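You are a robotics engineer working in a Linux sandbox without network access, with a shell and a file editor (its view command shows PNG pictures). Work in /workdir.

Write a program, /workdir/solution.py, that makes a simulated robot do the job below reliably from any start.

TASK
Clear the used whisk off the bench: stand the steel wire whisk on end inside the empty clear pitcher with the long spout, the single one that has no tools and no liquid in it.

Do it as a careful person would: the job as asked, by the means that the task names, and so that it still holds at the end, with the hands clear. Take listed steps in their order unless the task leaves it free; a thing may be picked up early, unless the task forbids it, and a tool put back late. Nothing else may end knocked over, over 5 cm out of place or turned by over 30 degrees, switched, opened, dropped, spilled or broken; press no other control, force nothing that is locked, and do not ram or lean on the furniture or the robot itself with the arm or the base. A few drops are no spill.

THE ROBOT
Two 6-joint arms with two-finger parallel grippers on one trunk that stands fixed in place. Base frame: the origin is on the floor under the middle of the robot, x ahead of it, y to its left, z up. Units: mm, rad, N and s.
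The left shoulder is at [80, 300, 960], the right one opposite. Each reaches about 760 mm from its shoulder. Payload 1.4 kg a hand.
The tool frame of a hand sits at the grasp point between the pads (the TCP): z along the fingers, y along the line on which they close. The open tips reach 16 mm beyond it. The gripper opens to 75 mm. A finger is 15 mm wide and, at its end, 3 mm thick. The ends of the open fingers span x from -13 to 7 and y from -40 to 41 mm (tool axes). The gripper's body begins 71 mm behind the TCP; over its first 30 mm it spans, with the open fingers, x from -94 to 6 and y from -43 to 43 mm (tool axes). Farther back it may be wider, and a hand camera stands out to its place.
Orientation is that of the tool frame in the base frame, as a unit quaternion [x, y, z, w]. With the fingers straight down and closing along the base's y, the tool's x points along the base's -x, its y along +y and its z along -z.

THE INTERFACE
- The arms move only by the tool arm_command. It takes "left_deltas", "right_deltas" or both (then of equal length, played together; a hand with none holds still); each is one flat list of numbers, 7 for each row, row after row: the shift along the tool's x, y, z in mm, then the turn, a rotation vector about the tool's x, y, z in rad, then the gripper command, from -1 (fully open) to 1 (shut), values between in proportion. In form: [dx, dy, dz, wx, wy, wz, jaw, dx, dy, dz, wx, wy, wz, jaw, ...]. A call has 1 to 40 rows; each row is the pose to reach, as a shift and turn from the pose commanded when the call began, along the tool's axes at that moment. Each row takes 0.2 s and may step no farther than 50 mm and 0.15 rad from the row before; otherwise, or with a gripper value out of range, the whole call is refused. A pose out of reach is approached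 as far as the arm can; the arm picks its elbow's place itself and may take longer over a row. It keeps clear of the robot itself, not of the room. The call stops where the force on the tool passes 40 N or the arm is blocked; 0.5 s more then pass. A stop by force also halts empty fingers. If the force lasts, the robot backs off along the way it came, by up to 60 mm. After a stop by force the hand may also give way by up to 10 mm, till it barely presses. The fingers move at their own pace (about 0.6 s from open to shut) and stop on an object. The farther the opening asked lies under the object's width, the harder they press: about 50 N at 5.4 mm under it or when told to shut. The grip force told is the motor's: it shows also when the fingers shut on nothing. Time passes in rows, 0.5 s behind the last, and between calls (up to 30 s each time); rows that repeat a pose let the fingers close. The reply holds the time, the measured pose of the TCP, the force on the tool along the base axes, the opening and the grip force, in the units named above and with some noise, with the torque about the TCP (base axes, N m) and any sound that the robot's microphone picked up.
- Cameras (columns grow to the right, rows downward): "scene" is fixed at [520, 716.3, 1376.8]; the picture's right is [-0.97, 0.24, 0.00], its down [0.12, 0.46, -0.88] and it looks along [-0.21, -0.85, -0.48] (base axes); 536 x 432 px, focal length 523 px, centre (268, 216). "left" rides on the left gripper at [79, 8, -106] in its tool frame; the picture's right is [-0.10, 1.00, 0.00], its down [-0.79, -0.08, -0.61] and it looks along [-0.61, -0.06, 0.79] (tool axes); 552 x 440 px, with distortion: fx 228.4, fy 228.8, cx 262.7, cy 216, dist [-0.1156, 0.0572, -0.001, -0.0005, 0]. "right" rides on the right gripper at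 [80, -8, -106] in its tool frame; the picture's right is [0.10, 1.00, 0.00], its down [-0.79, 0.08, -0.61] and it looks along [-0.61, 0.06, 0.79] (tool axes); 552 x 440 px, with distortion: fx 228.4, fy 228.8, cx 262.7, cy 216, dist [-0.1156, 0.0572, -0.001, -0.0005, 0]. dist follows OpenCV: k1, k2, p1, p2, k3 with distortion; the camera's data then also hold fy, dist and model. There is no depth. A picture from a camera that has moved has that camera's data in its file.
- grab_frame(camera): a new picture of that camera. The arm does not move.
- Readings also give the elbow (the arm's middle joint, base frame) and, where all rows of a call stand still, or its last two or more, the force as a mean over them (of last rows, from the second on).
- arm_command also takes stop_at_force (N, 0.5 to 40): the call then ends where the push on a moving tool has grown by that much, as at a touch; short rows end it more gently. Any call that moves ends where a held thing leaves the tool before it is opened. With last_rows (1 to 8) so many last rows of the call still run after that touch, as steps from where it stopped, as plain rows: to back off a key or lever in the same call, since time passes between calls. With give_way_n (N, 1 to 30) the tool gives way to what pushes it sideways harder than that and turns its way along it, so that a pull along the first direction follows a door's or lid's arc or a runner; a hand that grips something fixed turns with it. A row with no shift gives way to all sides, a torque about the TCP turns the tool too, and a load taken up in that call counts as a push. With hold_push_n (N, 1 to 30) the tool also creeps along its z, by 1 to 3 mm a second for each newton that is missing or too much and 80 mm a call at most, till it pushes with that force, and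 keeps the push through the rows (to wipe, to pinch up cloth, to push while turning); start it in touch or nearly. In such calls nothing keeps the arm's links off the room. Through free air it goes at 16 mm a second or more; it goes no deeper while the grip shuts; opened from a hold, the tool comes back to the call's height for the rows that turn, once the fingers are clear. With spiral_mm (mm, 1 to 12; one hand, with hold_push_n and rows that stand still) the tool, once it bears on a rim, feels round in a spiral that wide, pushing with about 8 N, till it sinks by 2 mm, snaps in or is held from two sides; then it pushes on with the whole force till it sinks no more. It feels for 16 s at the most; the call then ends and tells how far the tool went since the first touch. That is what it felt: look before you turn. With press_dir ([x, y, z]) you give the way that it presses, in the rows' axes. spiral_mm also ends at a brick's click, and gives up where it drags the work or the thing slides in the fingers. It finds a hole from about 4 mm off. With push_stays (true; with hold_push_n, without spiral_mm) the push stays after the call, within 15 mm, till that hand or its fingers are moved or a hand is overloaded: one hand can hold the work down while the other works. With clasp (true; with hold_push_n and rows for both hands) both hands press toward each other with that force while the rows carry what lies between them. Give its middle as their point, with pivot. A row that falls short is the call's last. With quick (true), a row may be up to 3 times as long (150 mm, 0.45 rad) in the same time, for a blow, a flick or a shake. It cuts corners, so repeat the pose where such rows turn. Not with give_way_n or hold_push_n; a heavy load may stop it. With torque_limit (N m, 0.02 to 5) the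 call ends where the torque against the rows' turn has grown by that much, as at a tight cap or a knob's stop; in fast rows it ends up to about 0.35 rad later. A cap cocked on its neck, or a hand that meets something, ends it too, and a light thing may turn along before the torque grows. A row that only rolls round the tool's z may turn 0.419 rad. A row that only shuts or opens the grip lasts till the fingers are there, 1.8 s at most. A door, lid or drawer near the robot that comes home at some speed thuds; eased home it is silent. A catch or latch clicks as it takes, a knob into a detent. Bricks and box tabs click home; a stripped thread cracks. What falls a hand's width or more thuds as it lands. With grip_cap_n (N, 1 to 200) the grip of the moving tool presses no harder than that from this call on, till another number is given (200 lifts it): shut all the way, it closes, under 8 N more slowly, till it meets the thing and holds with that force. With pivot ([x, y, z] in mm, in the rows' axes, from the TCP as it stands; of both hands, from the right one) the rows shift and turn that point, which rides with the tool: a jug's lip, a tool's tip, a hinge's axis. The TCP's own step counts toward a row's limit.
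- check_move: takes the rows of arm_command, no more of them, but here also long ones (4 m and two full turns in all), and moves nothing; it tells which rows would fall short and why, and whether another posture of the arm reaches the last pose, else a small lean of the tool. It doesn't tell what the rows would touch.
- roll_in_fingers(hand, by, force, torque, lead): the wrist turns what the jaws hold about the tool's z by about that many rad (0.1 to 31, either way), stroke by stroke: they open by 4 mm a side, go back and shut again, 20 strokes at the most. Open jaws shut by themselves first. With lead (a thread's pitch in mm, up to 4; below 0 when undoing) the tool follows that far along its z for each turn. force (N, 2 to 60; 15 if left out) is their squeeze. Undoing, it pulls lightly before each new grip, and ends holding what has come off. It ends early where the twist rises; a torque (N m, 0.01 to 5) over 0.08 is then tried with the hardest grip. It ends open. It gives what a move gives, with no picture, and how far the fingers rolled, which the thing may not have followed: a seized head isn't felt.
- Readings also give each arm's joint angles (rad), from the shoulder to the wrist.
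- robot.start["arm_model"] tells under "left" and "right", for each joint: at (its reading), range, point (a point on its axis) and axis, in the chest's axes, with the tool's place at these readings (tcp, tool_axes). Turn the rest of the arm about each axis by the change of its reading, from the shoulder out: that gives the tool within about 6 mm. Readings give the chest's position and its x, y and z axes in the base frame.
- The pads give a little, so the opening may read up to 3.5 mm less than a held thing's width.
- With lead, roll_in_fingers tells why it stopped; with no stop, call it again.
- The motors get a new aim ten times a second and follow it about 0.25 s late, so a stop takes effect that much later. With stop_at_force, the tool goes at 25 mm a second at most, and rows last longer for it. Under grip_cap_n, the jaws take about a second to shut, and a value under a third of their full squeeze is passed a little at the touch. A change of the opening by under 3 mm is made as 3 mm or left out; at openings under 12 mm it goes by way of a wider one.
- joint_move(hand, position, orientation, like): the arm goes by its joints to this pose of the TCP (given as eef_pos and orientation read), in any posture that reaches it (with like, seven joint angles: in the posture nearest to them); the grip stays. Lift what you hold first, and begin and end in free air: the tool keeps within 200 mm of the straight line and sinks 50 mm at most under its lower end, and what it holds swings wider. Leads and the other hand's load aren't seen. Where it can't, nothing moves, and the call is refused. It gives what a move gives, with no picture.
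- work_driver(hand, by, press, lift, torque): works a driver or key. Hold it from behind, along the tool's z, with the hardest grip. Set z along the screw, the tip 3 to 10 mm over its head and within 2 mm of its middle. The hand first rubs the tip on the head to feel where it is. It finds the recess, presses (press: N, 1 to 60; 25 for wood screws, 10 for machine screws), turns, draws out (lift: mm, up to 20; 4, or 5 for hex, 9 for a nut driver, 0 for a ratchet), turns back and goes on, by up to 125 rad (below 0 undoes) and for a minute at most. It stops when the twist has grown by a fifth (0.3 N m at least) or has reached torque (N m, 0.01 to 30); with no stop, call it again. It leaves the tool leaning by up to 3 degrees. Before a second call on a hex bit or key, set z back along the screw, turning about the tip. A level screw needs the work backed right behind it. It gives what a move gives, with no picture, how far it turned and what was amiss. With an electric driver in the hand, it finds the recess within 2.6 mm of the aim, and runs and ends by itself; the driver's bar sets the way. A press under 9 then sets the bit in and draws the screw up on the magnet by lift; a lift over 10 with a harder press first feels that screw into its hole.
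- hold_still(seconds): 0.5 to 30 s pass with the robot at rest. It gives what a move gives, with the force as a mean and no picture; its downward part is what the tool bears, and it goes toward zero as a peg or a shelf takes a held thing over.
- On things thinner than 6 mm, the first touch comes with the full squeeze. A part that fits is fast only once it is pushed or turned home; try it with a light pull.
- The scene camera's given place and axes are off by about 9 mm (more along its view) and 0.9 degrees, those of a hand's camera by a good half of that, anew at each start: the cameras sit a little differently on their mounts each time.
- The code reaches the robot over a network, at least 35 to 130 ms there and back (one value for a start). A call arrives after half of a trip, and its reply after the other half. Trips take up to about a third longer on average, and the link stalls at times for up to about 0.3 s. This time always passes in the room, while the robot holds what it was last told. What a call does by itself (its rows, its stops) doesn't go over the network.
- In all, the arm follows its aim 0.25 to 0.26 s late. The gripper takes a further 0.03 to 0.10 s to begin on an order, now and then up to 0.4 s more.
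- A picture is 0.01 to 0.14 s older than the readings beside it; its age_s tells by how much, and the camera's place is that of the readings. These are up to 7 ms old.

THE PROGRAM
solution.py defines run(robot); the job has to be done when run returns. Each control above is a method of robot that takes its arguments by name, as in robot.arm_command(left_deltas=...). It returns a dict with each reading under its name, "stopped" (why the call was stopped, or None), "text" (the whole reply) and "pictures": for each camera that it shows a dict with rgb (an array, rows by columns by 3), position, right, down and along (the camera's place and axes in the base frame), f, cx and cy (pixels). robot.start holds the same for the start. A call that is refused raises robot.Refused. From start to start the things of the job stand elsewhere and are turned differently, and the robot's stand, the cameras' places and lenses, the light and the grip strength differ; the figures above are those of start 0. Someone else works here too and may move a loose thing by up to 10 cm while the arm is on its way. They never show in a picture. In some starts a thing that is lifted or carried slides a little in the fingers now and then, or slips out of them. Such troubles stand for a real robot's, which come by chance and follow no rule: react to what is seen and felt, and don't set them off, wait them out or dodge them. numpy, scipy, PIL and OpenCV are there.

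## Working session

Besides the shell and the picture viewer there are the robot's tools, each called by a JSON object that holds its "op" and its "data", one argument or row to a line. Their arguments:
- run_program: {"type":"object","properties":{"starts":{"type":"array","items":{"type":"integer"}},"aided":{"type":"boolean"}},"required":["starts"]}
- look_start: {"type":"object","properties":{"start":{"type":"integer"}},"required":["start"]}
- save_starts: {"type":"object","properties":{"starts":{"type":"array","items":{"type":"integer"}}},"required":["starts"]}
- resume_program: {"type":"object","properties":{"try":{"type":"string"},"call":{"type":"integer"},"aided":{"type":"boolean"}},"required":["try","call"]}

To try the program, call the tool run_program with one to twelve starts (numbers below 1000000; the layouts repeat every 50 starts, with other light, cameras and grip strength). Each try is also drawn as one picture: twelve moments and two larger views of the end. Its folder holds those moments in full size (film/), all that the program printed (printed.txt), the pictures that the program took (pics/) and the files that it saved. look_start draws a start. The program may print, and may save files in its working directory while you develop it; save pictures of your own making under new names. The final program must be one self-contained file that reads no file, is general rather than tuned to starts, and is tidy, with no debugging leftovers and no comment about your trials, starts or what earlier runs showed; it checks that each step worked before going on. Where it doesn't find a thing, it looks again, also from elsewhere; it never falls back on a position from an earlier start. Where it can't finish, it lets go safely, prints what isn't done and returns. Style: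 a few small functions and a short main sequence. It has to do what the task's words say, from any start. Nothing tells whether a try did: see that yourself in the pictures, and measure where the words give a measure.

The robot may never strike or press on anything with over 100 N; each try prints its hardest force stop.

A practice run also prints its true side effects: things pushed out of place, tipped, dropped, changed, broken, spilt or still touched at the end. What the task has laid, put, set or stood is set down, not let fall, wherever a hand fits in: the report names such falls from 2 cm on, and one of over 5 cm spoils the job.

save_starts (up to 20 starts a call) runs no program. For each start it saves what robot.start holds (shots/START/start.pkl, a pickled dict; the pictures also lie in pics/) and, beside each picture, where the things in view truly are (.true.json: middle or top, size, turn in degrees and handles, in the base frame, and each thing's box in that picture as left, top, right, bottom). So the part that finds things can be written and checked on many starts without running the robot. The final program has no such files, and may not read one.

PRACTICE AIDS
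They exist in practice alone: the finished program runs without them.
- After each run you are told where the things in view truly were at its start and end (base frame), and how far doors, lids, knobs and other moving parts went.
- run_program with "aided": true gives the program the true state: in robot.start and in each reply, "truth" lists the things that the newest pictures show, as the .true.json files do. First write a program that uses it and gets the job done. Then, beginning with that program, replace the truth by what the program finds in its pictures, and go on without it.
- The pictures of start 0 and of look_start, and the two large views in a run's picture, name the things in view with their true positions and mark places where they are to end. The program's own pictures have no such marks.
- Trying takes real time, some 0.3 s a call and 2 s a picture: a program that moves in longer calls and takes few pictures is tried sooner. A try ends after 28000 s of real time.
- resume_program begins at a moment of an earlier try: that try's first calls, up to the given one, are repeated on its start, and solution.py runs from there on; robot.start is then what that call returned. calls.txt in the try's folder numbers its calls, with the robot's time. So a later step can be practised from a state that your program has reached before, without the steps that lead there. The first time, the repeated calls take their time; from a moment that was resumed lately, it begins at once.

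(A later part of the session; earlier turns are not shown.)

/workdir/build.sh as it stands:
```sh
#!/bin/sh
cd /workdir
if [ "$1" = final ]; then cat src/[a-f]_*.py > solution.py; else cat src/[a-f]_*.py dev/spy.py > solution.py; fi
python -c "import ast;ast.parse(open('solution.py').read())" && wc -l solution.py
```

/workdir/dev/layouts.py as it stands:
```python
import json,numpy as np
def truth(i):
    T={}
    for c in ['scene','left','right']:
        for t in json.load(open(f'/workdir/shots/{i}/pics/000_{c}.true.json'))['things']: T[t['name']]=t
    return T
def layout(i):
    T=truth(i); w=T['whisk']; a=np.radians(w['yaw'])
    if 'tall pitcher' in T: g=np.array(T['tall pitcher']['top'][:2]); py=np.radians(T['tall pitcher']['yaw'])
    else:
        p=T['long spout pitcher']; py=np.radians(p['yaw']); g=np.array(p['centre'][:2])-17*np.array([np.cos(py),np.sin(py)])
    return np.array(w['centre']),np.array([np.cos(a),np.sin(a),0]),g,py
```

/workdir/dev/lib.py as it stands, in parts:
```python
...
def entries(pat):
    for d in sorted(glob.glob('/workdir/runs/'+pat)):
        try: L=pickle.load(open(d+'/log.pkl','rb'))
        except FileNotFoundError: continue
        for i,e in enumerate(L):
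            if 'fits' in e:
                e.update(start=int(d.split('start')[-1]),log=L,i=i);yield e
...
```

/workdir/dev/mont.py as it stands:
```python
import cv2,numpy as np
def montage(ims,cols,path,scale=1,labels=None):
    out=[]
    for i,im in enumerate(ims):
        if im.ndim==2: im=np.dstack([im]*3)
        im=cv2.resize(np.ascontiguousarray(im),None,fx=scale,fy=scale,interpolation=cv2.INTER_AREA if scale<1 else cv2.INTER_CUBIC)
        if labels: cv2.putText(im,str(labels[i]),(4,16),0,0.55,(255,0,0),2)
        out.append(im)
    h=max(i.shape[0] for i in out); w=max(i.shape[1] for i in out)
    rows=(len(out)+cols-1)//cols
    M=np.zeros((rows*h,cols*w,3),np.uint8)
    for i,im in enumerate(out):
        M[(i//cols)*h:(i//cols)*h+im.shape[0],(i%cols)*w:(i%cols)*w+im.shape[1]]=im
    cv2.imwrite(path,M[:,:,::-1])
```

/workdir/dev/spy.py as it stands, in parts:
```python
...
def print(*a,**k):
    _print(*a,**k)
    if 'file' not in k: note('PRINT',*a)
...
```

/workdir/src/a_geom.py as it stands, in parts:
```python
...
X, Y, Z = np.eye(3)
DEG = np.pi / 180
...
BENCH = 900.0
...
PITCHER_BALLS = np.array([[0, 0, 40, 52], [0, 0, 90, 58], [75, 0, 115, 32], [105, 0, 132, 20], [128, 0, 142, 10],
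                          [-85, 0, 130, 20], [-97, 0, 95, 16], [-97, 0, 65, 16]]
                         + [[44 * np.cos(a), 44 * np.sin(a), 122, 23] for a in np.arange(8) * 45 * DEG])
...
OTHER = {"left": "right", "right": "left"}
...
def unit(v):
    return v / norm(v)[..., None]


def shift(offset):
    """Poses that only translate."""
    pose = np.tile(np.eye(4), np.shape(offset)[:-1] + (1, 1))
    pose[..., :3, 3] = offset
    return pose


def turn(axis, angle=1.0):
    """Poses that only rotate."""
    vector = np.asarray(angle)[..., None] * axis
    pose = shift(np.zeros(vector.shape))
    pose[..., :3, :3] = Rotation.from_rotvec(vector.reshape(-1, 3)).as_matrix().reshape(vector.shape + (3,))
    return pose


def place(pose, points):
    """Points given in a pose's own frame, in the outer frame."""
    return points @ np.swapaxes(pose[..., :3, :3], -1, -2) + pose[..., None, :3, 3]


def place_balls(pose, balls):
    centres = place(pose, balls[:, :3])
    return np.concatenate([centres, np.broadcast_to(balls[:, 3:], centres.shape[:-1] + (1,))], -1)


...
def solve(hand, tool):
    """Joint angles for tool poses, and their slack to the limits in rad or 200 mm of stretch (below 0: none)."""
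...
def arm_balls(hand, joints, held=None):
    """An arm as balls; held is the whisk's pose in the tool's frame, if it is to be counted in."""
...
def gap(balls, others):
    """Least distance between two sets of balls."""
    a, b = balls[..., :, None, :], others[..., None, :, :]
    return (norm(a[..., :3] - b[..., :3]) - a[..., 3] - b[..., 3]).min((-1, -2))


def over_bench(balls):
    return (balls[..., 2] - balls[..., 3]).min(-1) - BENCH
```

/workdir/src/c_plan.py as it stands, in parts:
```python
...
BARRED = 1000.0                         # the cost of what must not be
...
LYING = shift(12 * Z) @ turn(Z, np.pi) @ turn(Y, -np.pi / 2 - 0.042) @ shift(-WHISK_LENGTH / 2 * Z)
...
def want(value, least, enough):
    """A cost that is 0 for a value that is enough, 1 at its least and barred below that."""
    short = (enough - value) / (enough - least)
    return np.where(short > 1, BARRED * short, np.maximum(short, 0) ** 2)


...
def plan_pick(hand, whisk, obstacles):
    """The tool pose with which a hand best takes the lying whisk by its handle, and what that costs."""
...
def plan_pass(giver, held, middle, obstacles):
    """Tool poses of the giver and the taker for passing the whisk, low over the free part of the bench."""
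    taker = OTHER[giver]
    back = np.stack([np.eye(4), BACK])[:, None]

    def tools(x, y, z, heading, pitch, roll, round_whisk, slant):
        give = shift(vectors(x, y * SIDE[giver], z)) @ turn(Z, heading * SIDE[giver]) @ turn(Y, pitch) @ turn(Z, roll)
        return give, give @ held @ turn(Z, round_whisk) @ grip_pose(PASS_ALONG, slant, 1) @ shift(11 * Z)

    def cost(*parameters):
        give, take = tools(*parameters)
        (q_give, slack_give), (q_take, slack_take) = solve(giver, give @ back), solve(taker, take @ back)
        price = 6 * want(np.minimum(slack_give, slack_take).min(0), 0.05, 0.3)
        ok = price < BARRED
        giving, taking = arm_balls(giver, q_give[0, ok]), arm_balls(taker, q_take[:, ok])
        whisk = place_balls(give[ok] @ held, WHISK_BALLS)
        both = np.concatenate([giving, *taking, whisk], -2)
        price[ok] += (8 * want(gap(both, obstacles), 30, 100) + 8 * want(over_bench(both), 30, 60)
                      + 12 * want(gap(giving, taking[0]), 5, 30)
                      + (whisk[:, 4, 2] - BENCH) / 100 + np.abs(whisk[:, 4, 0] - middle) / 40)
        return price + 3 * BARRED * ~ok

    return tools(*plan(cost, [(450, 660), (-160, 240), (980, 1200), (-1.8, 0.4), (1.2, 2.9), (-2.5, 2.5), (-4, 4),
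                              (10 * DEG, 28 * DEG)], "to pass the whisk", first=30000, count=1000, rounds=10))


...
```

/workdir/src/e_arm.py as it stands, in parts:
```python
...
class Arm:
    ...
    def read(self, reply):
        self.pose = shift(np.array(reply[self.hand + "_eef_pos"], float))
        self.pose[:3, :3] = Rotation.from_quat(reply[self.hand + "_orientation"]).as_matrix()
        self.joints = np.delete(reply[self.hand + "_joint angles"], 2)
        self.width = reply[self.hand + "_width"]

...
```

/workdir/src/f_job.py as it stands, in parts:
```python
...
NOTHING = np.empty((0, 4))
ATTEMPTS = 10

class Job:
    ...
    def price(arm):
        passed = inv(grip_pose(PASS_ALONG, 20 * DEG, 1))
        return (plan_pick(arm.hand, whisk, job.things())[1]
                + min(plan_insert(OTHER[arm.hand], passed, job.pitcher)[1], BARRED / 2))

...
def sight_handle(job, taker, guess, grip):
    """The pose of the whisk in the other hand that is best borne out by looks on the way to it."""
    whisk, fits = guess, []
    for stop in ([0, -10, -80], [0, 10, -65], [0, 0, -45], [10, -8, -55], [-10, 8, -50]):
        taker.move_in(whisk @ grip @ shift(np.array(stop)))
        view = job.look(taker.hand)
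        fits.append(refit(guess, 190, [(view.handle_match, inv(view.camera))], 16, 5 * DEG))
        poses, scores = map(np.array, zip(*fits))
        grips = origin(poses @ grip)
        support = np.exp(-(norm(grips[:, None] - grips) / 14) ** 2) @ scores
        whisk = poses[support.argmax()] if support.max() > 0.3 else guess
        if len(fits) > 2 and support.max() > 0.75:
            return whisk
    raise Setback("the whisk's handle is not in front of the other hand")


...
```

View /workdir/view/a.png

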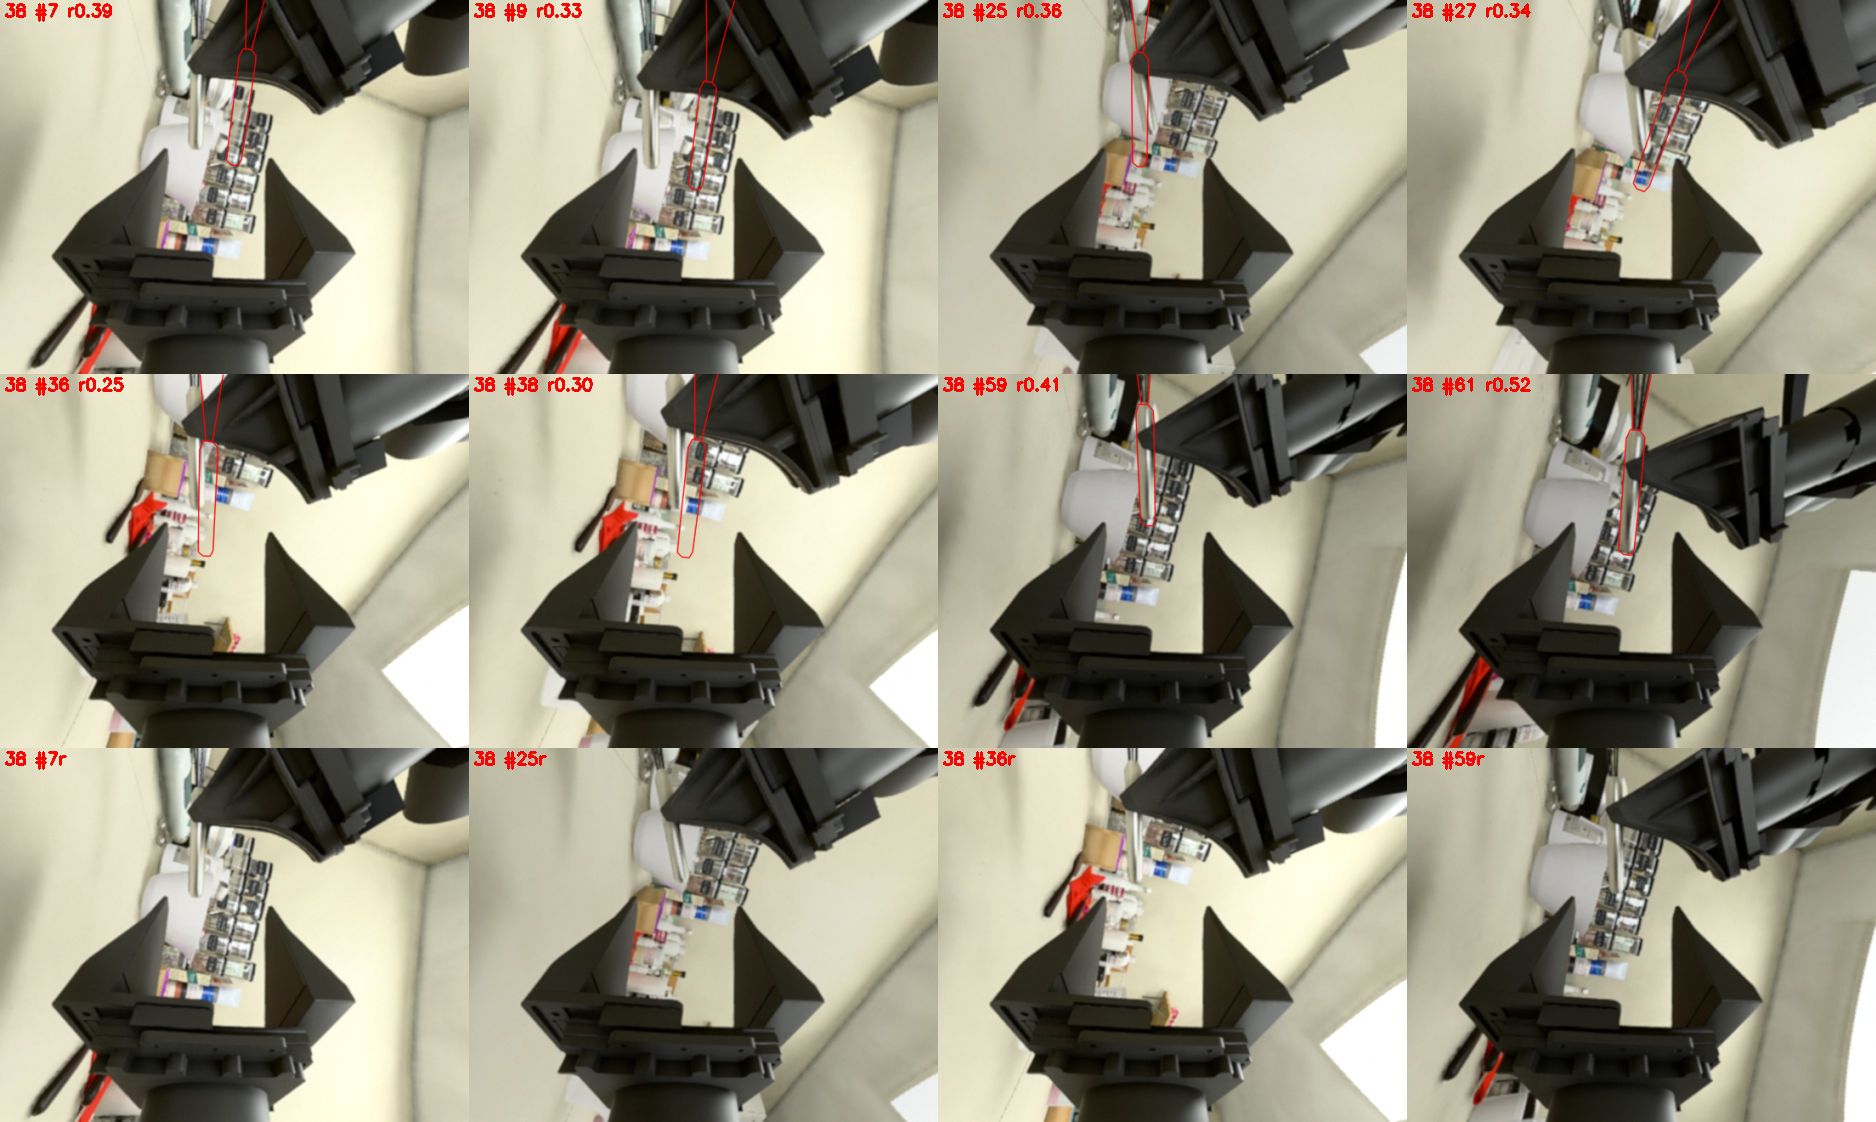

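```bash
cd /workdir && cat > dev/t_h2.py <<'EOF'
exec(open('/workdir/dev/lib.py').read())
rows=[];prev=None
for e in entries('01[2-9]*'):
    if not e['tag'].startswith('sight_handle'): continue
    if e['log'][e['i']-1]['tag'].startswith('sight_handle'): continue
    f=[x for x in e['fits'] if x[0]=='refit']
    name,guess,along,T,slack,tilt=f[0][4]
    ray=unit(place(guess,185*Z[None])[0]-e['pic']['position'])
    sc=[[x for x in e['log'][e['i']+k]['fits'] if x[0]=='refit'][0][2] for k in range(3)]
    giver=OTHER[e['cam']];h=e['held'][giver]
    side=(inv(e['pose'][giver])@np.r_[e['pic']['position'],1])[:3]
    rows.append((ray[2],e['start'],e['i'],ray.round(2),np.round(sc,2),'held slant %.0f side %d'%(np.degrees(np.arcsin(-h[2,2])),np.sign(-h[0,2])),'cam in giver',side.round()))
for r in sorted(rows,key=lambda r:r[0]): print(*r[1:])
EOF
python dev/t_h2.py
```

```text
48 20 [ 0.04  0.57 -0.82] [0.57 0.61 0.63] held slant 24 side -1 cam in giver [  64. -186.   49.]
32 7 [ 0.92  0.14 -0.37] [0.38 0.25 0.36] held slant -21 side -1 cam in giver [  86.  130. -117.]
45 6 [ 0.98 -0.   -0.2 ] [0.38 0.51 0.45] held slant -6 side -1 cam in giver [  68.  154. -107.]
40 6 [ 0.99 -0.12 -0.09] [0.33 0.37 0.4 ] held slant -21 side -1 cam in giver [ 104.  118. -119.]
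44 16 [ 0.99  0.11 -0.02] [0.42 0.43 0.56] held slant -38 side 1 cam in giver [ -43. -180.  -36.]
38 53 [ 1.   -0.07 -0.  ] [0.44 0.44 0.55] held slant -2 side -1 cam in giver [ 68. 165. -94.]
24 26 [-0.23  0.97  0.01] [0.6  0.52 0.66] held slant 35 side -1 cam in giver [111. -13. 157.]
37 7 [ 0.97 -0.22  0.06] [0.42 0.37 0.42] held slant -23 side -1 cam in giver [104. 144. -94.]
38 25 [ 0.99 -0.06  0.09] [0.36 0.34 0.34] held slant -36 side 1 cam in giver [ -65. -174.  -42.]
38 7 [0.88 0.45 0.12] [0.39 0.3  0.33] held slant -42 side 1 cam in giver [ -70. -177.  -31.]
41 7 [-0.51  0.85  0.13] [0.49 0.56 0.52] held slant 7 side -1 cam in giver [ 74. -54. 190.]
42 6 [ 0.95 -0.28  0.13] [0.49 0.41 0.49] held slant 0 side -1 cam in giver [ 64. 182. -71.]
46 43 [ 0.83 -0.54  0.15] [0.51 0.41 0.44] held slant -13 side -1 cam in giver [  67.  121. -133.]
44 6 [0.97 0.16 0.18] [0.52 0.54 0.44] held slant -42 side 1 cam in giver [ -68. -181.  -16.]
38 36 [ 0.97 -0.12  0.19] [0.25 0.28 0.3 ] held slant -33 side 1 cam in giver [ -34. -175.  -42.]
46 6 [ 0.91 -0.36  0.22] [0.44 0.42 0.42] held slant -20 side -1 cam in giver [  84.  119. -121.]
43 6 [ 0.95 -0.21  0.25] [0.57 0.5  0.58] held slant 1 side -1 cam in giver [ 32. 187. -50.]
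48 6 [0.97 0.   0.26] [0.55 0.44 0.57] held slant 4 side -1 cam in giver [ 62. 193. -34.]
42 6 [ 0.94 -0.22  0.28] [0.58 0.49 0.52] held slant 0 side -1 cam in giver [ 43. 178. -68.]
38 59 [0.89 0.35 0.29] [0.41 0.42 0.52] held slant -34 side 1 cam in giver [   2. -188.   26.]
47 7 [ 0.93 -0.16  0.33] [0.62 0.64 0.67] held slant -0 side -1 cam in giver [ 50. 184. -63.]
33 6 [0.92 0.18 0.35] [0.54 0.5  0.46] held slant 7 side -1 cam in giver [ 55. 198. -12.]
36 7 [ 0.91 -0.19  0.36] [0.36 0.55 0.55] held slant 7 side -1 cam in giver [  7. 190. -24.]
48 11 [ 0.93 -0.01  0.37] [0.5  0.51 0.49] held slant 4 side -1 cam in giver [ 28. 191. -32.]
31 6 [0.61 0.69 0.39] [0.63 0.45 0.08] held slant -22 side 1 cam in giver [  14. -182.   59.]
35 6 [ 0.88 -0.01  0.47] [0.62 0.35 0.44] held slant 13 side -1 cam in giver [  1. 192.  -2.]
34 7 [0.84 0.08 0.53] [0.65 0.53 0.71] held slant 6 side -1 cam in giver [ 61. 197.  -7.]
39 24 [0.72 0.43 0.54] [0.65 0.7  0.76] held slant 18 side -1 cam in giver [ 86. 176.  67.]
42 62 [0.51 0.66 0.55] [0.57 0.67 0.61] held slant 20 side -1 cam in giver [ 85. 161. 100.]
47 16 [0.69 0.47 0.55] [0.71 0.71 0.65] held slant 16 side -1 cam in giver [ 75. 185.  53.]
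49 7 [0.79 0.23 0.57] [0.7  0.64 0.74] held slant 7 side -1 cam in giver [ 36. 191.  25.]
47 7 [0.8  0.13 0.58] [0.61 0.72 0.76] held slant -1 side -1 cam in giver [ 58. 189. -33.]
```

```bash
cd /workdir && python - <<'EOF'
def sub(f,a,b):
    s=open(f).read(); assert s.count(a)==1,(f,a,s.count(a)); open(f,'w').write(s.replace(a,b))
P='src/c_plan.py'
sub(P,'''    """Tool poses of the giver and the taker for passing the whisk, low over the free part of the bench."""
''','''    """Tool poses of the giver and the taker for passing the whisk, low over the free part of the bench.

    The taker's camera is to see the handle from ahead of the giver's fingers, against the wall or the bench's top.
    """
''')
sub(P,'''        return price + 3 * BARRED * ~ok
''','''        sight = (take @ turn(Y, -18 * DEG))[:, :3, 2]
        return (price + 3 * BARRED * ~ok + 6 * want(np.abs(sight[:, 2] + 0.05), -0.01, 0.6)
                + 5 * want(-(sight * give[:, :3, 2]).sum(-1), -1.01, 0))
''')
sub('src/f_job.py','inv(view.camera))], 16, 5 * DEG))','inv(view.camera))], 19, 6.5 * DEG))')
EOF
cat > dev/t_pass.py <<'EOF'
exec(open('/workdir/dev/lib.py').read())
for i in range(int(sys.argv[1]),50,int(sys.argv[2])):
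    c,h,g,py=layout(i)
    W=shift([c[0],c[1],BENCH])@turn(Z,np.arctan2(h[1],h[0]))@LYING;P=shift([*g,BENCH])@turn(Z,py)
    middle=max(540,g[0]);things=np.r_[np.array([[middle+310,y,BENCH+100,110] for y in range(-600,601,100)]),place_balls(P,PITCHER_BALLS)]
    t,c1=plan_pick('left',W,things);held=inv(t)@W
    got=[];_s=search
    def search(*a,**k):
        r=_s(*a,**k);got.append(r[1]);return r
    t0=time.time();give,take=plan_pass('left',held,middle,things);search=_s
    eye=place(take@shift(-70*Z),np.array([[80,-8,-106]]))[0];ray=unit(place(give@held,185*Z[None])[0]-eye)
    q1,s1=solve('left',give);q2,s2=solve('right',take)
    print(i,'mid',round(middle),'slant %.0f side %d'%(np.degrees(np.arcsin(-held[2,2])),np.sign(-held[0,2])),'cost %.1f'%got[0],'ray',ray.round(2),'camz %.0f'%place(inv(give),eye[None])[0][2],'whisk',place(give@held,135*Z[None])[0].round(),'slack %.2f %.2f'%(s1,s2),'gap %.0f'%gap(arm_balls('left',q1),arm_balls('right',q2)),'%.1fs'%(time.time()-t0),flush=True)
EOF
python dev/t_pass.py 0 1
```

```text
0 mid 540 slant -20 side 1 cost 3.9 ray [0.65 0.64 0.42] camz 98 whisk [ 539.   32. 1183.] slack 0.40 0.38 gap 25 0.9s
1 mid 617 slant 29 side -1 cost 3.2 ray [0.42 0.69 0.59] camz 102 whisk [ 616.  116. 1064.] slack 0.28 0.47 gap 21 0.8s
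2 mid 540 slant 5 side -1 cost 1.6 ray [0.8  0.17 0.58] camz 23 whisk [ 540.  185. 1059.] slack 0.40 0.50 gap 30 0.8s
3 mid 560 slant -30 side 1 cost 2.3 ray [0.7  0.47 0.54] camz 23 whisk [ 560.  180. 1106.] slack 0.45 0.30 gap 27 0.9s
4 mid 560 slant -37 side 1 cost 1.8 ray [0.82 0.14 0.56] camz 11 whisk [ 559.  251. 1059.] slack 0.39 0.30 gap 28 0.9s
5 mid 560 slant -9 side -1 cost 1.6 ray [0.82 0.18 0.54] camz 31 whisk [ 560.   97. 1055.] slack 0.31 0.48 gap 35 0.8s
6 mid 672 slant 12 side -1 cost 2.4 ray [-0.07  0.87  0.49] camz 159 whisk [ 655.  139. 1068.] slack 0.25 0.26 gap 28 0.8s
7 mid 560 slant 3 side -1 cost 1.8 ray [0.77 0.26 0.58] camz 19 whisk [ 559.  237. 1061.] slack 0.40 0.28 gap 30 0.8s
8 mid 568 slant -31 side 1 cost 2.4 ray [0.7  0.43 0.56] camz 30 whisk [ 568.  160. 1127.] slack 0.45 0.32 gap 28 1.0s
9 mid 560 slant -14 side 1 cost 5.2 ray [-0.13  0.9   0.41] camz 140 whisk [ 561.   28. 1190.] slack 0.52 0.45 gap 21 0.9s
10 mid 560 slant 1 side -1 cost 1.6 ray [0.8  0.2  0.57] camz 11 whisk [ 560.  189. 1058.] slack 0.41 0.43 gap 30 0.8s
11 mid 558 slant -8 side -1 cost 2.0 ray [0.78 0.27 0.57] camz 21 whisk [ 558.  217. 1100.] slack 0.34 0.31 gap 35 0.8s
12 mid 540 slant -39 side 1 cost 1.7 ray [0.86 0.11 0.5 ] camz 11 whisk [ 540.  251. 1049.] slack 0.38 0.36 gap 30 0.9s
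13 mid 540 slant -21 side 1 cost 3.1 ray [0.18 0.79 0.58] camz 119 whisk [ 540.  -85. 1190.] slack 0.44 0.55 gap 27 0.9s
14 mid 542 slant -16 side 1 cost 3.0 ray [0.5  0.55 0.67] camz 103 whisk [ 542.  218. 1070.] slack 0.41 0.33 gap 22 0.9s
15 mid 540 slant -15 side -1 cost 2.8 ray [0.82 0.22 0.54] camz 3 whisk [ 534.  222. 1155.] slack 0.36 0.30 gap 33 0.8s
16 mid 618 slant -5 side -1 cost 1.9 ray [0.78 0.17 0.6 ] camz -4 whisk [ 617.  201. 1078.] slack 0.31 0.28 gap 33 0.7s
17 mid 635 slant 18 side -1 cost 1.8 ray [0.05 0.86 0.51] camz 148 whisk [ 635.  158. 1054.] slack 0.28 0.28 gap 27 0.8s
18 mid 540 slant -21 side -1 cost 1.7 ray [0.81 0.09 0.58] camz 5 whisk [ 541.  238. 1059.] slack 0.35 0.37 gap 37 0.8s
19 mid 540 slant 5 side -1 cost 1.6 ray [0.78 0.17 0.6 ] camz 10 whisk [ 540.  243. 1062.] slack 0.45 0.30 gap 30 0.9s
20 mid 710 slant -39 side 1 cost 3.7 ray [0.73 0.36 0.58] camz 25 whisk [ 663.   71. 1127.] slack 0.29 0.29 gap 28 1.0s
21 mid 543 slant -10 side -1 cost 1.6 ray [0.83 0.18 0.53] camz 15 whisk [ 543.  221. 1052.] slack 0.31 0.45 gap 38 0.9s
22 mid 553 slant -5 side -1 cost 2.0 ray [0.76 0.23 0.61] camz 12 whisk [ 550.  245. 1082.] slack 0.39 0.28 gap 33 0.8s
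23 mid 560 slant 11 side -1 cost 1.6 ray [0.73 0.31 0.6 ] camz 34 whisk [ 560.  223. 1061.] slack 0.32 0.36 gap 30 0.9s
24 mid 635 slant -5 side -1 cost 1.8 ray [0.73 0.25 0.63] camz 12 whisk [ 635.  178. 1079.] slack 0.28 0.29 gap 33 0.8s
25 mid 560 slant 1 side -1 cost 1.6 ray [0.8  0.18 0.57] camz 14 whisk [ 560.  182. 1060.] slack 0.39 0.44 gap 30 0.8s
26 mid 540 slant 1 side -1 cost 3.2 ray [0.74 0.08 0.66] camz -17 whisk [ 532.  229. 1167.] slack 0.36 0.27 gap 29 0.7s
27 mid 540 slant 9 side -1 cost 1.6 ray [0.68 0.47 0.57] camz 65 whisk [ 540.  186. 1059.] slack 0.41 0.56 gap 31 0.9s
28 mid 566 slant -23 side 1 cost 1.7 ray [0.55 0.59 0.59] camz 107 whisk [ 566.  204. 1060.] slack 0.40 0.32 gap 28 0.8s
29 mid 560 slant -25 side 1 cost 3.1 ray [0.77 0.29 0.57] camz 26 whisk [ 559.  187. 1146.] slack 0.35 0.28 gap 25 1.0s
30 mid 540 slant 7 side 1 cost 12.6 ray [0.08 0.86 0.51] camz 162 whisk [ 540.  -30. 1183.] slack 0.37 0.51 gap 7 0.8s
31 mid 560 slant -18 side 1 cost 3.6 ray [0.68 0.48 0.56] camz 61 whisk [ 558.  193. 1124.] slack 0.39 0.29 gap 22 0.9s
32 mid 540 slant -21 side -1 cost 1.6 ray [0.82 0.23 0.52] camz 21 whisk [ 540.  243. 1054.] slack 0.35 0.39 gap 37 0.8s
33 mid 540 slant 6 side -1 cost 2.2 ray [0.85 0.07 0.52] camz -10 whisk [ 539.  198. 1073.] slack 0.35 0.28 gap 29 0.8s
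34 mid 540 slant 4 side -1 cost 1.6 ray [0.81 0.02 0.59] camz -1 whisk [ 540.  236. 1059.] slack 0.40 0.30 gap 32 0.8s
35 mid 560 slant 15 side -1 cost 1.6 ray [0.37 0.73 0.57] camz 129 whisk [ 560.  123. 1063.] slack 0.39 0.50 gap 30 0.9s
36 mid 540 slant 9 side -1 cost 1.6 ray [0.76 0.29 0.58] camz 32 whisk [ 540.  247. 1061.] slack 0.40 0.33 gap 29 0.8s
37 mid 610 slant -28 side -1 cost 2.5 ray [0.82 0.15 0.55] camz 8 whisk [ 583.  241. 1056.] slack 0.35 0.27 gap 35 0.8s
38 mid 562 slant -42 side 1 cost 1.6 ray [0.77 0.31 0.56] camz 52 whisk [ 562.   51. 1059.] slack 0.45 0.48 gap 35 0.9s
39 mid 560 slant 4 side -1 cost 1.7 ray [0.71 0.35 0.61] camz 32 whisk [ 561.  234. 1063.] slack 0.37 0.30 gap 32 0.8s
40 mid 610 slant -22 side -1 cost 2.3 ray [0.78 0.09 0.61] camz -4 whisk [ 601.  216. 1076.] slack 0.34 0.27 gap 34 0.8s
41 mid 560 slant 7 side -1 cost 1.6 ray [-0.19  0.84  0.51] camz 170 whisk [ 560.  209. 1056.] slack 0.37 0.30 gap 30 0.8s
42 mid 540 slant -0 side -1 cost 1.6 ray [0.8  0.12 0.58] camz 9 whisk [ 540.  218. 1058.] slack 0.46 0.41 gap 33 0.8s
43 mid 560 slant 1 side -1 cost 1.6 ray [0.8  0.19 0.57] camz 8 whisk [ 560.  220. 1058.] slack 0.44 0.36 gap 31 0.8s
44 mid 593 slant -42 side 1 cost 1.6 ray [0.71 0.4  0.58] camz 26 whisk [ 593.  136. 1061.] slack 0.51 0.47 gap 32 1.0s
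45 mid 540 slant -12 side -1 cost 1.6 ray [0.82 0.15 0.56] camz 11 whisk [ 540.  247. 1054.] slack 0.45 0.36 gap 37 0.8s
46 mid 689 slant -20 side -1 cost 3.2 ray [0.78 0.21 0.59] camz 8 whisk [ 639.  183. 1074.] slack 0.26 0.26 gap 33 0.9s
47 mid 560 slant -0 side -1 cost 1.9 ray [0.78 0.28 0.55] camz 9 whisk [ 555.  236. 1068.] slack 0.37 0.28 gap 30 0.8s
48 mid 540 slant 4 side -1 cost 1.6 ray [0.76 0.35 0.55] camz 38 whisk [ 540.  248. 1054.] slack 0.42 0.36 gap 31 0.9s
49 mid 540 slant 7 side -1 cost 1.5 ray [0.82 0.16 0.56] camz 11 whisk [ 540.  224. 1052.] slack 0.33 0.43 gap 31 0.8s
```

```bash
cd /workdir && python - <<'EOF'
def sub(f,a,b):
    s=open(f).read(); assert s.count(a)==1,(f,a,s.count(a)); open(f,'w').write(s.replace(a,b))
P='src/c_plan.py'
sub(P,'''        price[ok] += (8 * want(gap(both, obstacles), 30, 100) + 8 * want(over_bench(both), 30, 60)
                      + 12 * want(gap(giving, taking[0]), 5, 30)
''','''        below = whisk * [1, 1, 0, 1] + [0, 0, BENCH + 80, 0]
        price[ok] += (8 * want(gap(both, obstacles), 30, 100) + 8 * want(over_bench(both), 30, 60)
                      + 12 * want(gap(giving, taking[0]), 5, 30) + 6 * want(gap(below, obstacles), 0, 80)
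''')
sub(P,'first=30000, count=1000, rounds=10','first=70000, count=2000, rounds=10')
EOF
python dev/t_pass.py 0 1 | awk '$9>2.4'
```

```text
0 mid 540 slant -20 side 1 cost 3.7 ray [0.61 0.53 0.59] camz 74 whisk [ 511.  241. 1124.] slack 0.41 0.27 gap 25 1.9s
1 mid 617 slant 29 side -1 cost 3.1 ray [0.32 0.73 0.61] camz 106 whisk [ 617.  173. 1068.] slack 0.32 0.30 gap 21 1.9s
9 mid 560 slant -14 side 1 cost 5.0 ray [0.69 0.5  0.53] camz 70 whisk [ 559.  200. 1106.] slack 0.41 0.33 gap 18 2.0s
13 mid 540 slant -21 side 1 cost 4.0 ray [0.7  0.44 0.57] camz 48 whisk [ 526.  193. 1171.] slack 0.34 0.27 gap 25 2.1s
14 mid 542 slant -16 side 1 cost 3.3 ray [0.18 0.84 0.51] camz 134 whisk [ 540.  125. 1128.] slack 0.46 0.30 gap 23 2.0s
15 mid 540 slant -15 side -1 cost 2.8 ray [0.83 0.24 0.5 ] camz 10 whisk [ 534.  220. 1134.] slack 0.30 0.30 gap 35 1.7s
20 mid 710 slant -39 side 1 cost 3.6 ray [0.82 0.18 0.54] camz 2 whisk [ 663.   92. 1103.] slack 0.27 0.27 gap 29 1.9s
26 mid 540 slant 1 side -1 cost 3.3 ray [ 0.26  0.57 -0.78] camz -51 whisk [ 539. -147. 1099.] slack 0.22 0.22 gap 33 1.6s
29 mid 560 slant -25 side 1 cost 3.2 ray [0.73 0.35 0.58] camz 33 whisk [ 554.  200. 1137.] slack 0.42 0.27 gap 25 2.0s
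30 mid 540 slant 7 side 1 cost 12.8 ray [0.16 0.9  0.42] camz 162 whisk [ 540. -127. 1177.] slack 0.28 0.52 gap 7 1.8s
31 mid 560 slant -18 side 1 cost 3.6 ray [0.69 0.46 0.56] camz 55 whisk [ 560.  179. 1122.] slack 0.43 0.33 gap 22 2.0s
37 mid 610 slant -28 side -1 cost 2.5 ray [0.85 0.1  0.52] camz -2 whisk [ 586.  234. 1050.] slack 0.36 0.27 gap 36 1.7s
46 mid 689 slant -20 side -1 cost 3.1 ray [0.84 0.06 0.54] camz -29 whisk [ 656.  164. 1061.] slack 0.26 0.26 gap 32 1.7s
```

```bash
cd /workdir && sed -i 's/^ATTEMPTS = 10/ATTEMPTS = 12/' src/f_job.py && ./build.sh
```

```text
1037 solution.py
```

{"op": "run_program", "data": {
  "starts": [38,130,126,109,113,120,116,106,101,100,114,128],
  "aided": true
}}

```text
start 38: the program ran to its end; ended at 173 s after 131 calls; force stops 0; side effects: none; picture: runs/016_start38/film.png
truly, at the start (base frame, mm): whisk middle [591.0, 90.0, 912.0], turned 35.0 degrees; tall pitcher top [562.0, -270.0, 904.0], turned -149.0 degrees; batter jug middle [465.0, 620.0, 980.0], turned -70.0 degrees; long spout pitcher middle [547.0, -279.0, 974.0], turned -149.0 degrees; infrared thermometer middle [710.0, 390.0, 916.0], turned -78.0 degrees
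truly, at the end (base frame, mm): whisk middle [522.0, -304.0, 988.0], turned -148.0 degrees; tall pitcher top [564.0, -271.0, 904.0], turned -145.0 degrees; long spout pitcher middle [550.0, -280.0, 974.0], turned -145.0 degrees; batter jug middle [465.0, 620.0, 980.0], turned -70.0 degrees
truly, parts that move: blender button slides from 0 (shut) to 2 (open) mm: -0 at the start, -0 to -0 on the way, -0 at the end; thermometer button slides from 0 (shut) to 2 (open) mm: -0 at the start, -0 to -0 on the way, -0 at the end
Setback: the whisk left the left hand
The whisk stands in the pitcher.

start 130: the program ran to its end; ended at 195 s after 135 calls; force stops 0; side effects: none; picture: runs/016_start130/film.png
truly, at the start (base frame, mm): whisk middle [408.0, 90.0, 912.0], turned -90.0 degrees; tall pitcher top [522.0, 75.0, 904.0], turned 96.0 degrees; long spout pitcher middle [520.0, 92.0, 974.0], turned 96.0 degrees; colour cup middle [650.0, -560.0, 939.0], turned -90.0 degrees
truly, at the end (base frame, mm): whisk middle [508.0, 32.0, 1013.0], turned -119.0 degrees; tall pitcher top [522.0, 75.0, 904.0], turned 96.0 degrees; long spout pitcher middle [520.0, 92.0, 974.0], turned 96.0 degrees
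truly, parts that move: blender button slides from 0 (shut) to 2 (open) mm: -0 at the start, -0 to -0 on the way, -0 at the end
Setback: no clear pose within reach to pass the whisk
The whisk stands in the pitcher.

start 126: the program ran to its end; ended at 603 s after 355 calls; force stops 0; side effects: tall pitcher tipped; tall pitcher was pushed out of place; picture: runs/016_start126/film.png
truly, at the start (base frame, mm): whisk middle [449.0, 410.0, 912.0], turned 114.0 degrees; tall pitcher top [459.0, 55.0, 904.0], turned 56.0 degrees; batter jug middle [465.0, 870.0, 980.0], turned -70.0 degrees
truly, at the end (base frame, mm): whisk middle [534.0, -137.0, 914.0], turned -95.0 degrees; tall pitcher top [531.0, 5.0, 941.0], turned 2.0 degrees; long spout pitcher middle [554.0, -63.0, 945.0], turned 2.0 degrees
truly, parts that move: blender button slides from 0 (shut) to 2 (open) mm: -0 at the start, -0 to -0 on the way, -0 at the end; thermometer button slides from 0 (shut) to 2 (open) mm: -0 at the start, -0 to -0 on the way, -0 at the end
Setback: the pitcher is not to be seen on the bench
Setback: the pitcher is not to be seen on the bench
Setback: the pitcher is not to be seen on the bench
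Setback: the pitcher is not to be seen on the bench
Setback: the pitcher is not to be seen on the bench
Setback: the pitcher is not to be seen on the bench
Setback: the pitcher is not to be seen on the bench
Setback: the pitcher is not to be seen on the bench
Setback: the pitcher is not to be seen on the bench
Setback: the pitcher is not to be seen on the bench
Setback: the pitcher is not to be seen on the bench
Not done: the whisk is not seen standing in the pitcher.

start 109: the program ran to its end; ended at 117 s after 84 calls; force stops 0; side effects: none; picture: runs/016_start109/film.png
truly, at the start (base frame, mm): whisk middle [462.0, 160.0, 912.0], turned -81.0 degrees; tall pitcher top [560.0, -50.0, 904.0], turned 0.0 degrees; colour cup middle [650.0, -560.0, 939.0], turned -90.0 degrees; long spout pitcher middle [577.0, -50.0, 974.0], turned 0.0 degrees
truly, at the end (base frame, mm): whisk middle [514.0, -56.0, 1014.0], turned -168.0 degrees; tall pitcher top [560.0, -50.0, 904.0], turned 0.0 degrees; long spout pitcher middle [577.0, -50.0, 974.0], turned 0.0 degrees
truly, parts that move: scoop release wire turns from 0 (shut) to 2 (open) degrees: -0 at the start, -0 to -0 on the way, -0 at the end; blender button slides from 0 (shut) to 2 (open) mm: -0 at the start, -0 to -0 on the way, -0 at the end
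The whisk stands in the pitcher.

start 113: the program ran to its end; ended at 119 s after 82 calls; force stops 0; side effects: none; picture: runs/016_start113/film.png
truly, at the start (base frame, mm): whisk middle [493.0, 397.0, 912.0], turned 45.0 degrees; tall pitcher top [437.0, -51.0, 904.0], turned 160.0 degrees; colour cup middle [650.0, -510.0, 939.0], turned -90.0 degrees; batter jug middle [465.0, 870.0, 980.0], turned -70.0 degrees
truly, at the end (base frame, mm): whisk middle [438.0, -99.0, 1014.0], turned -108.0 degrees; tall pitcher top [437.0, -51.0, 904.0], turned 160.0 degrees; long spout pitcher middle [421.0, -46.0, 974.0], turned 160.0 degrees
truly, parts that move: blender button slides from 0 (shut) to 2 (open) mm: -0 at the start, -0 to -0 on the way, -0 at the end
The whisk stands in the pitcher.

start 120: the program ran to its end; ended at 163 s after 105 calls; force stops 0; side effects: none; picture: runs/016_start120/film.png
truly, at the start (base frame, mm): whisk middle [522.0, 29.0, 912.0], turned -86.0 degrees; tall pitcher top [710.0, -100.0, 904.0], turned 0.0 degrees; long spout pitcher middle [727.0, -100.0, 974.0], turned 0.0 degrees
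truly, at the end (base frame, mm): whisk middle [663.0, -103.0, 1014.0], turned -174.0 degrees; tall pitcher top [710.0, -100.0, 904.0], turned 0.0 degrees
truly, parts that move: blender button slides from 0 (shut) to 2 (open) mm: -0 at the start, -0 to -0 on the way, -0 at the end
Setback: the whisk's handle is not under the hand
Setback: the whisk's handle is not under the hand
The whisk stands in the pitcher.

start 116: the program ran to its end; ended at 121 s after 78 calls; force stops 0; side effects: none; picture: runs/016_start116/film.png
truly, at the start (base frame, mm): whisk middle [572.0, 93.0, 912.0], turned -109.0 degrees; tall pitcher top [618.0, -205.0, 904.0], turned 140.0 degrees; long spout pitcher middle [605.0, -194.0, 974.0], turned 140.0 degrees
truly, at the end (base frame, mm): whisk middle [656.0, -234.0, 1014.0], turned -31.0 degrees; tall pitcher top [618.0, -205.0, 904.0], turned 140.0 degrees; long spout pitcher middle [605.0, -194.0, 974.0], turned 140.0 degrees
truly, parts that move: blender button slides from 0 (shut) to 2 (open) mm: -0 at the start, -0 to -0 on the way, -0 at the end; thermometer button slides from 0 (shut) to 2 (open) mm: -0 at the start, -0 to -0 on the way, -0 at the end
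The whisk stands in the pitcher.

start 106: the program ran to its end; ended at 139 s after 96 calls; force stops 0; side effects: none; picture: runs/016_start106/film.png
truly, at the start (base frame, mm): whisk middle [587.0, 281.0, 912.0], turned 100.0 degrees; tall pitcher top [672.0, -254.0, 904.0], turned -173.0 degrees; long spout pitcher middle [655.0, -256.0, 974.0], turned -173.0 degrees; batter jug middle [615.0, 670.0, 980.0], turned -70.0 degrees
truly, at the end (base frame, mm): whisk middle [659.0, -207.0, 1014.0], turned 116.0 degrees; tall pitcher top [672.0, -254.0, 904.0], turned -173.0 degrees; long spout pitcher middle [655.0, -256.0, 974.0], turned -173.0 degrees
truly, parts that move: blender button slides from 0 (shut) to 2 (open) mm: -0 at the start, -0 to -0 on the way, -0 at the end
The whisk stands in the pitcher.

start 101: the program ran to its end; ended at 125 s after 82 calls; force stops 0; side effects: none; picture: runs/016_start101/film.png
truly, at the start (base frame, mm): whisk middle [603.0, 113.0, 912.0], turned -169.0 degrees; tall pitcher top [617.0, -296.0, 904.0], turned 16.0 degrees; long spout pitcher middle [633.0, -291.0, 974.0], turned 16.0 degrees; batter jug middle [615.0, 670.0, 980.0], turned -70.0 degrees
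truly, at the end (base frame, mm): whisk middle [571.0, -285.0, 1014.0], turned 162.0 degrees; tall pitcher top [617.0, -296.0, 904.0], turned 16.0 degrees; long spout pitcher middle [634.0, -291.0, 974.0], turned 16.0 degrees
truly, parts that move: blender button slides from 0 (shut) to 2 (open) mm: -0 at the start, -0 to -0 on the way, -0 at the end
The whisk stands in the pitcher.

start 100: the program ran to its end; ended at 136 s after 99 calls; force stops 0; side effects: none; picture: runs/016_start100/film.png
truly, at the start (base frame, mm): whisk middle [501.0, 196.0, 912.0], turned -75.0 degrees; tall pitcher top [493.0, -110.0, 904.0], turned 100.0 degrees; colour cup middle [650.0, -510.0, 939.0], turned -90.0 degrees; long spout pitcher middle [490.0, -93.0, 974.0], turned 100.0 degrees
truly, at the end (base frame, mm): whisk middle [481.0, -155.0, 1014.0], turned -130.0 degrees; tall pitcher top [493.0, -110.0, 904.0], turned 100.0 degrees; long spout pitcher middle [490.0, -93.0, 974.0], turned 100.0 degrees
truly, parts that move: scoop release wire turns from 0 (shut) to 2 (open) degrees: -0 at the start, -0 to -0 on the way, -0 at the end
The whisk stands in the pitcher.

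start 114: the program ran to its end; ended at 116 s after 84 calls; force stops 0; side effects: none; picture: runs/016_start114/film.png
truly, at the start (base frame, mm): whisk middle [466.0, 156.0, 912.0], turned 37.0 degrees; tall pitcher top [542.0, -209.0, 904.0], turned -13.0 degrees; long spout pitcher middle [559.0, -213.0, 974.0], turned -13.0 degrees
truly, at the end (base frame, mm): whisk middle [497.0, -219.0, 1013.0], turned -175.0 degrees; tall pitcher top [541.0, -209.0, 904.0], turned -13.0 degrees; long spout pitcher middle [558.0, -213.0, 974.0], turned -13.0 degrees
truly, parts that move: blender button slides from 0 (shut) to 2 (open) mm: -0 at the start, -0 to -0 on the way, -0 at the end; scoop release wire turns from 0 (shut) to 2 (open) degrees: -0 at the start, -0 to -0 on the way, -0 at the end
The whisk stands in the pitcher.

start 128: the program ran to its end; ended at 145 s after 95 calls; force stops 0; side effects: none; picture: runs/016_start128/film.png
truly, at the start (base frame, mm): whisk middle [514.0, 224.0, 912.0], turned -59.0 degrees; tall pitcher top [566.0, -191.0, 904.0], turned -97.0 degrees; long spout pitcher middle [564.0, -208.0, 974.0], turned -97.0 degrees; colour cup middle [650.0, -560.0, 939.0], turned -90.0 degrees
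truly, at the end (base frame, mm): whisk middle [593.0, -149.0, 1016.0], turned 56.0 degrees; tall pitcher top [566.0, -191.0, 904.0], turned -97.0 degrees; long spout pitcher middle [564.0, -208.0, 974.0], turned -97.0 degrees
truly, parts that move: scoop release wire turns from 0 (shut) to 2 (open) degrees: -0 at the start, -0 to -0 on the way, -0 at the end; blender button slides from 0 (shut) to 2 (open) mm: -0 at the start, -0 to -0 on the way, -0 at the end
Setback: the whisk's handle is not under the hand
The whisk stands in the pitcher.
```

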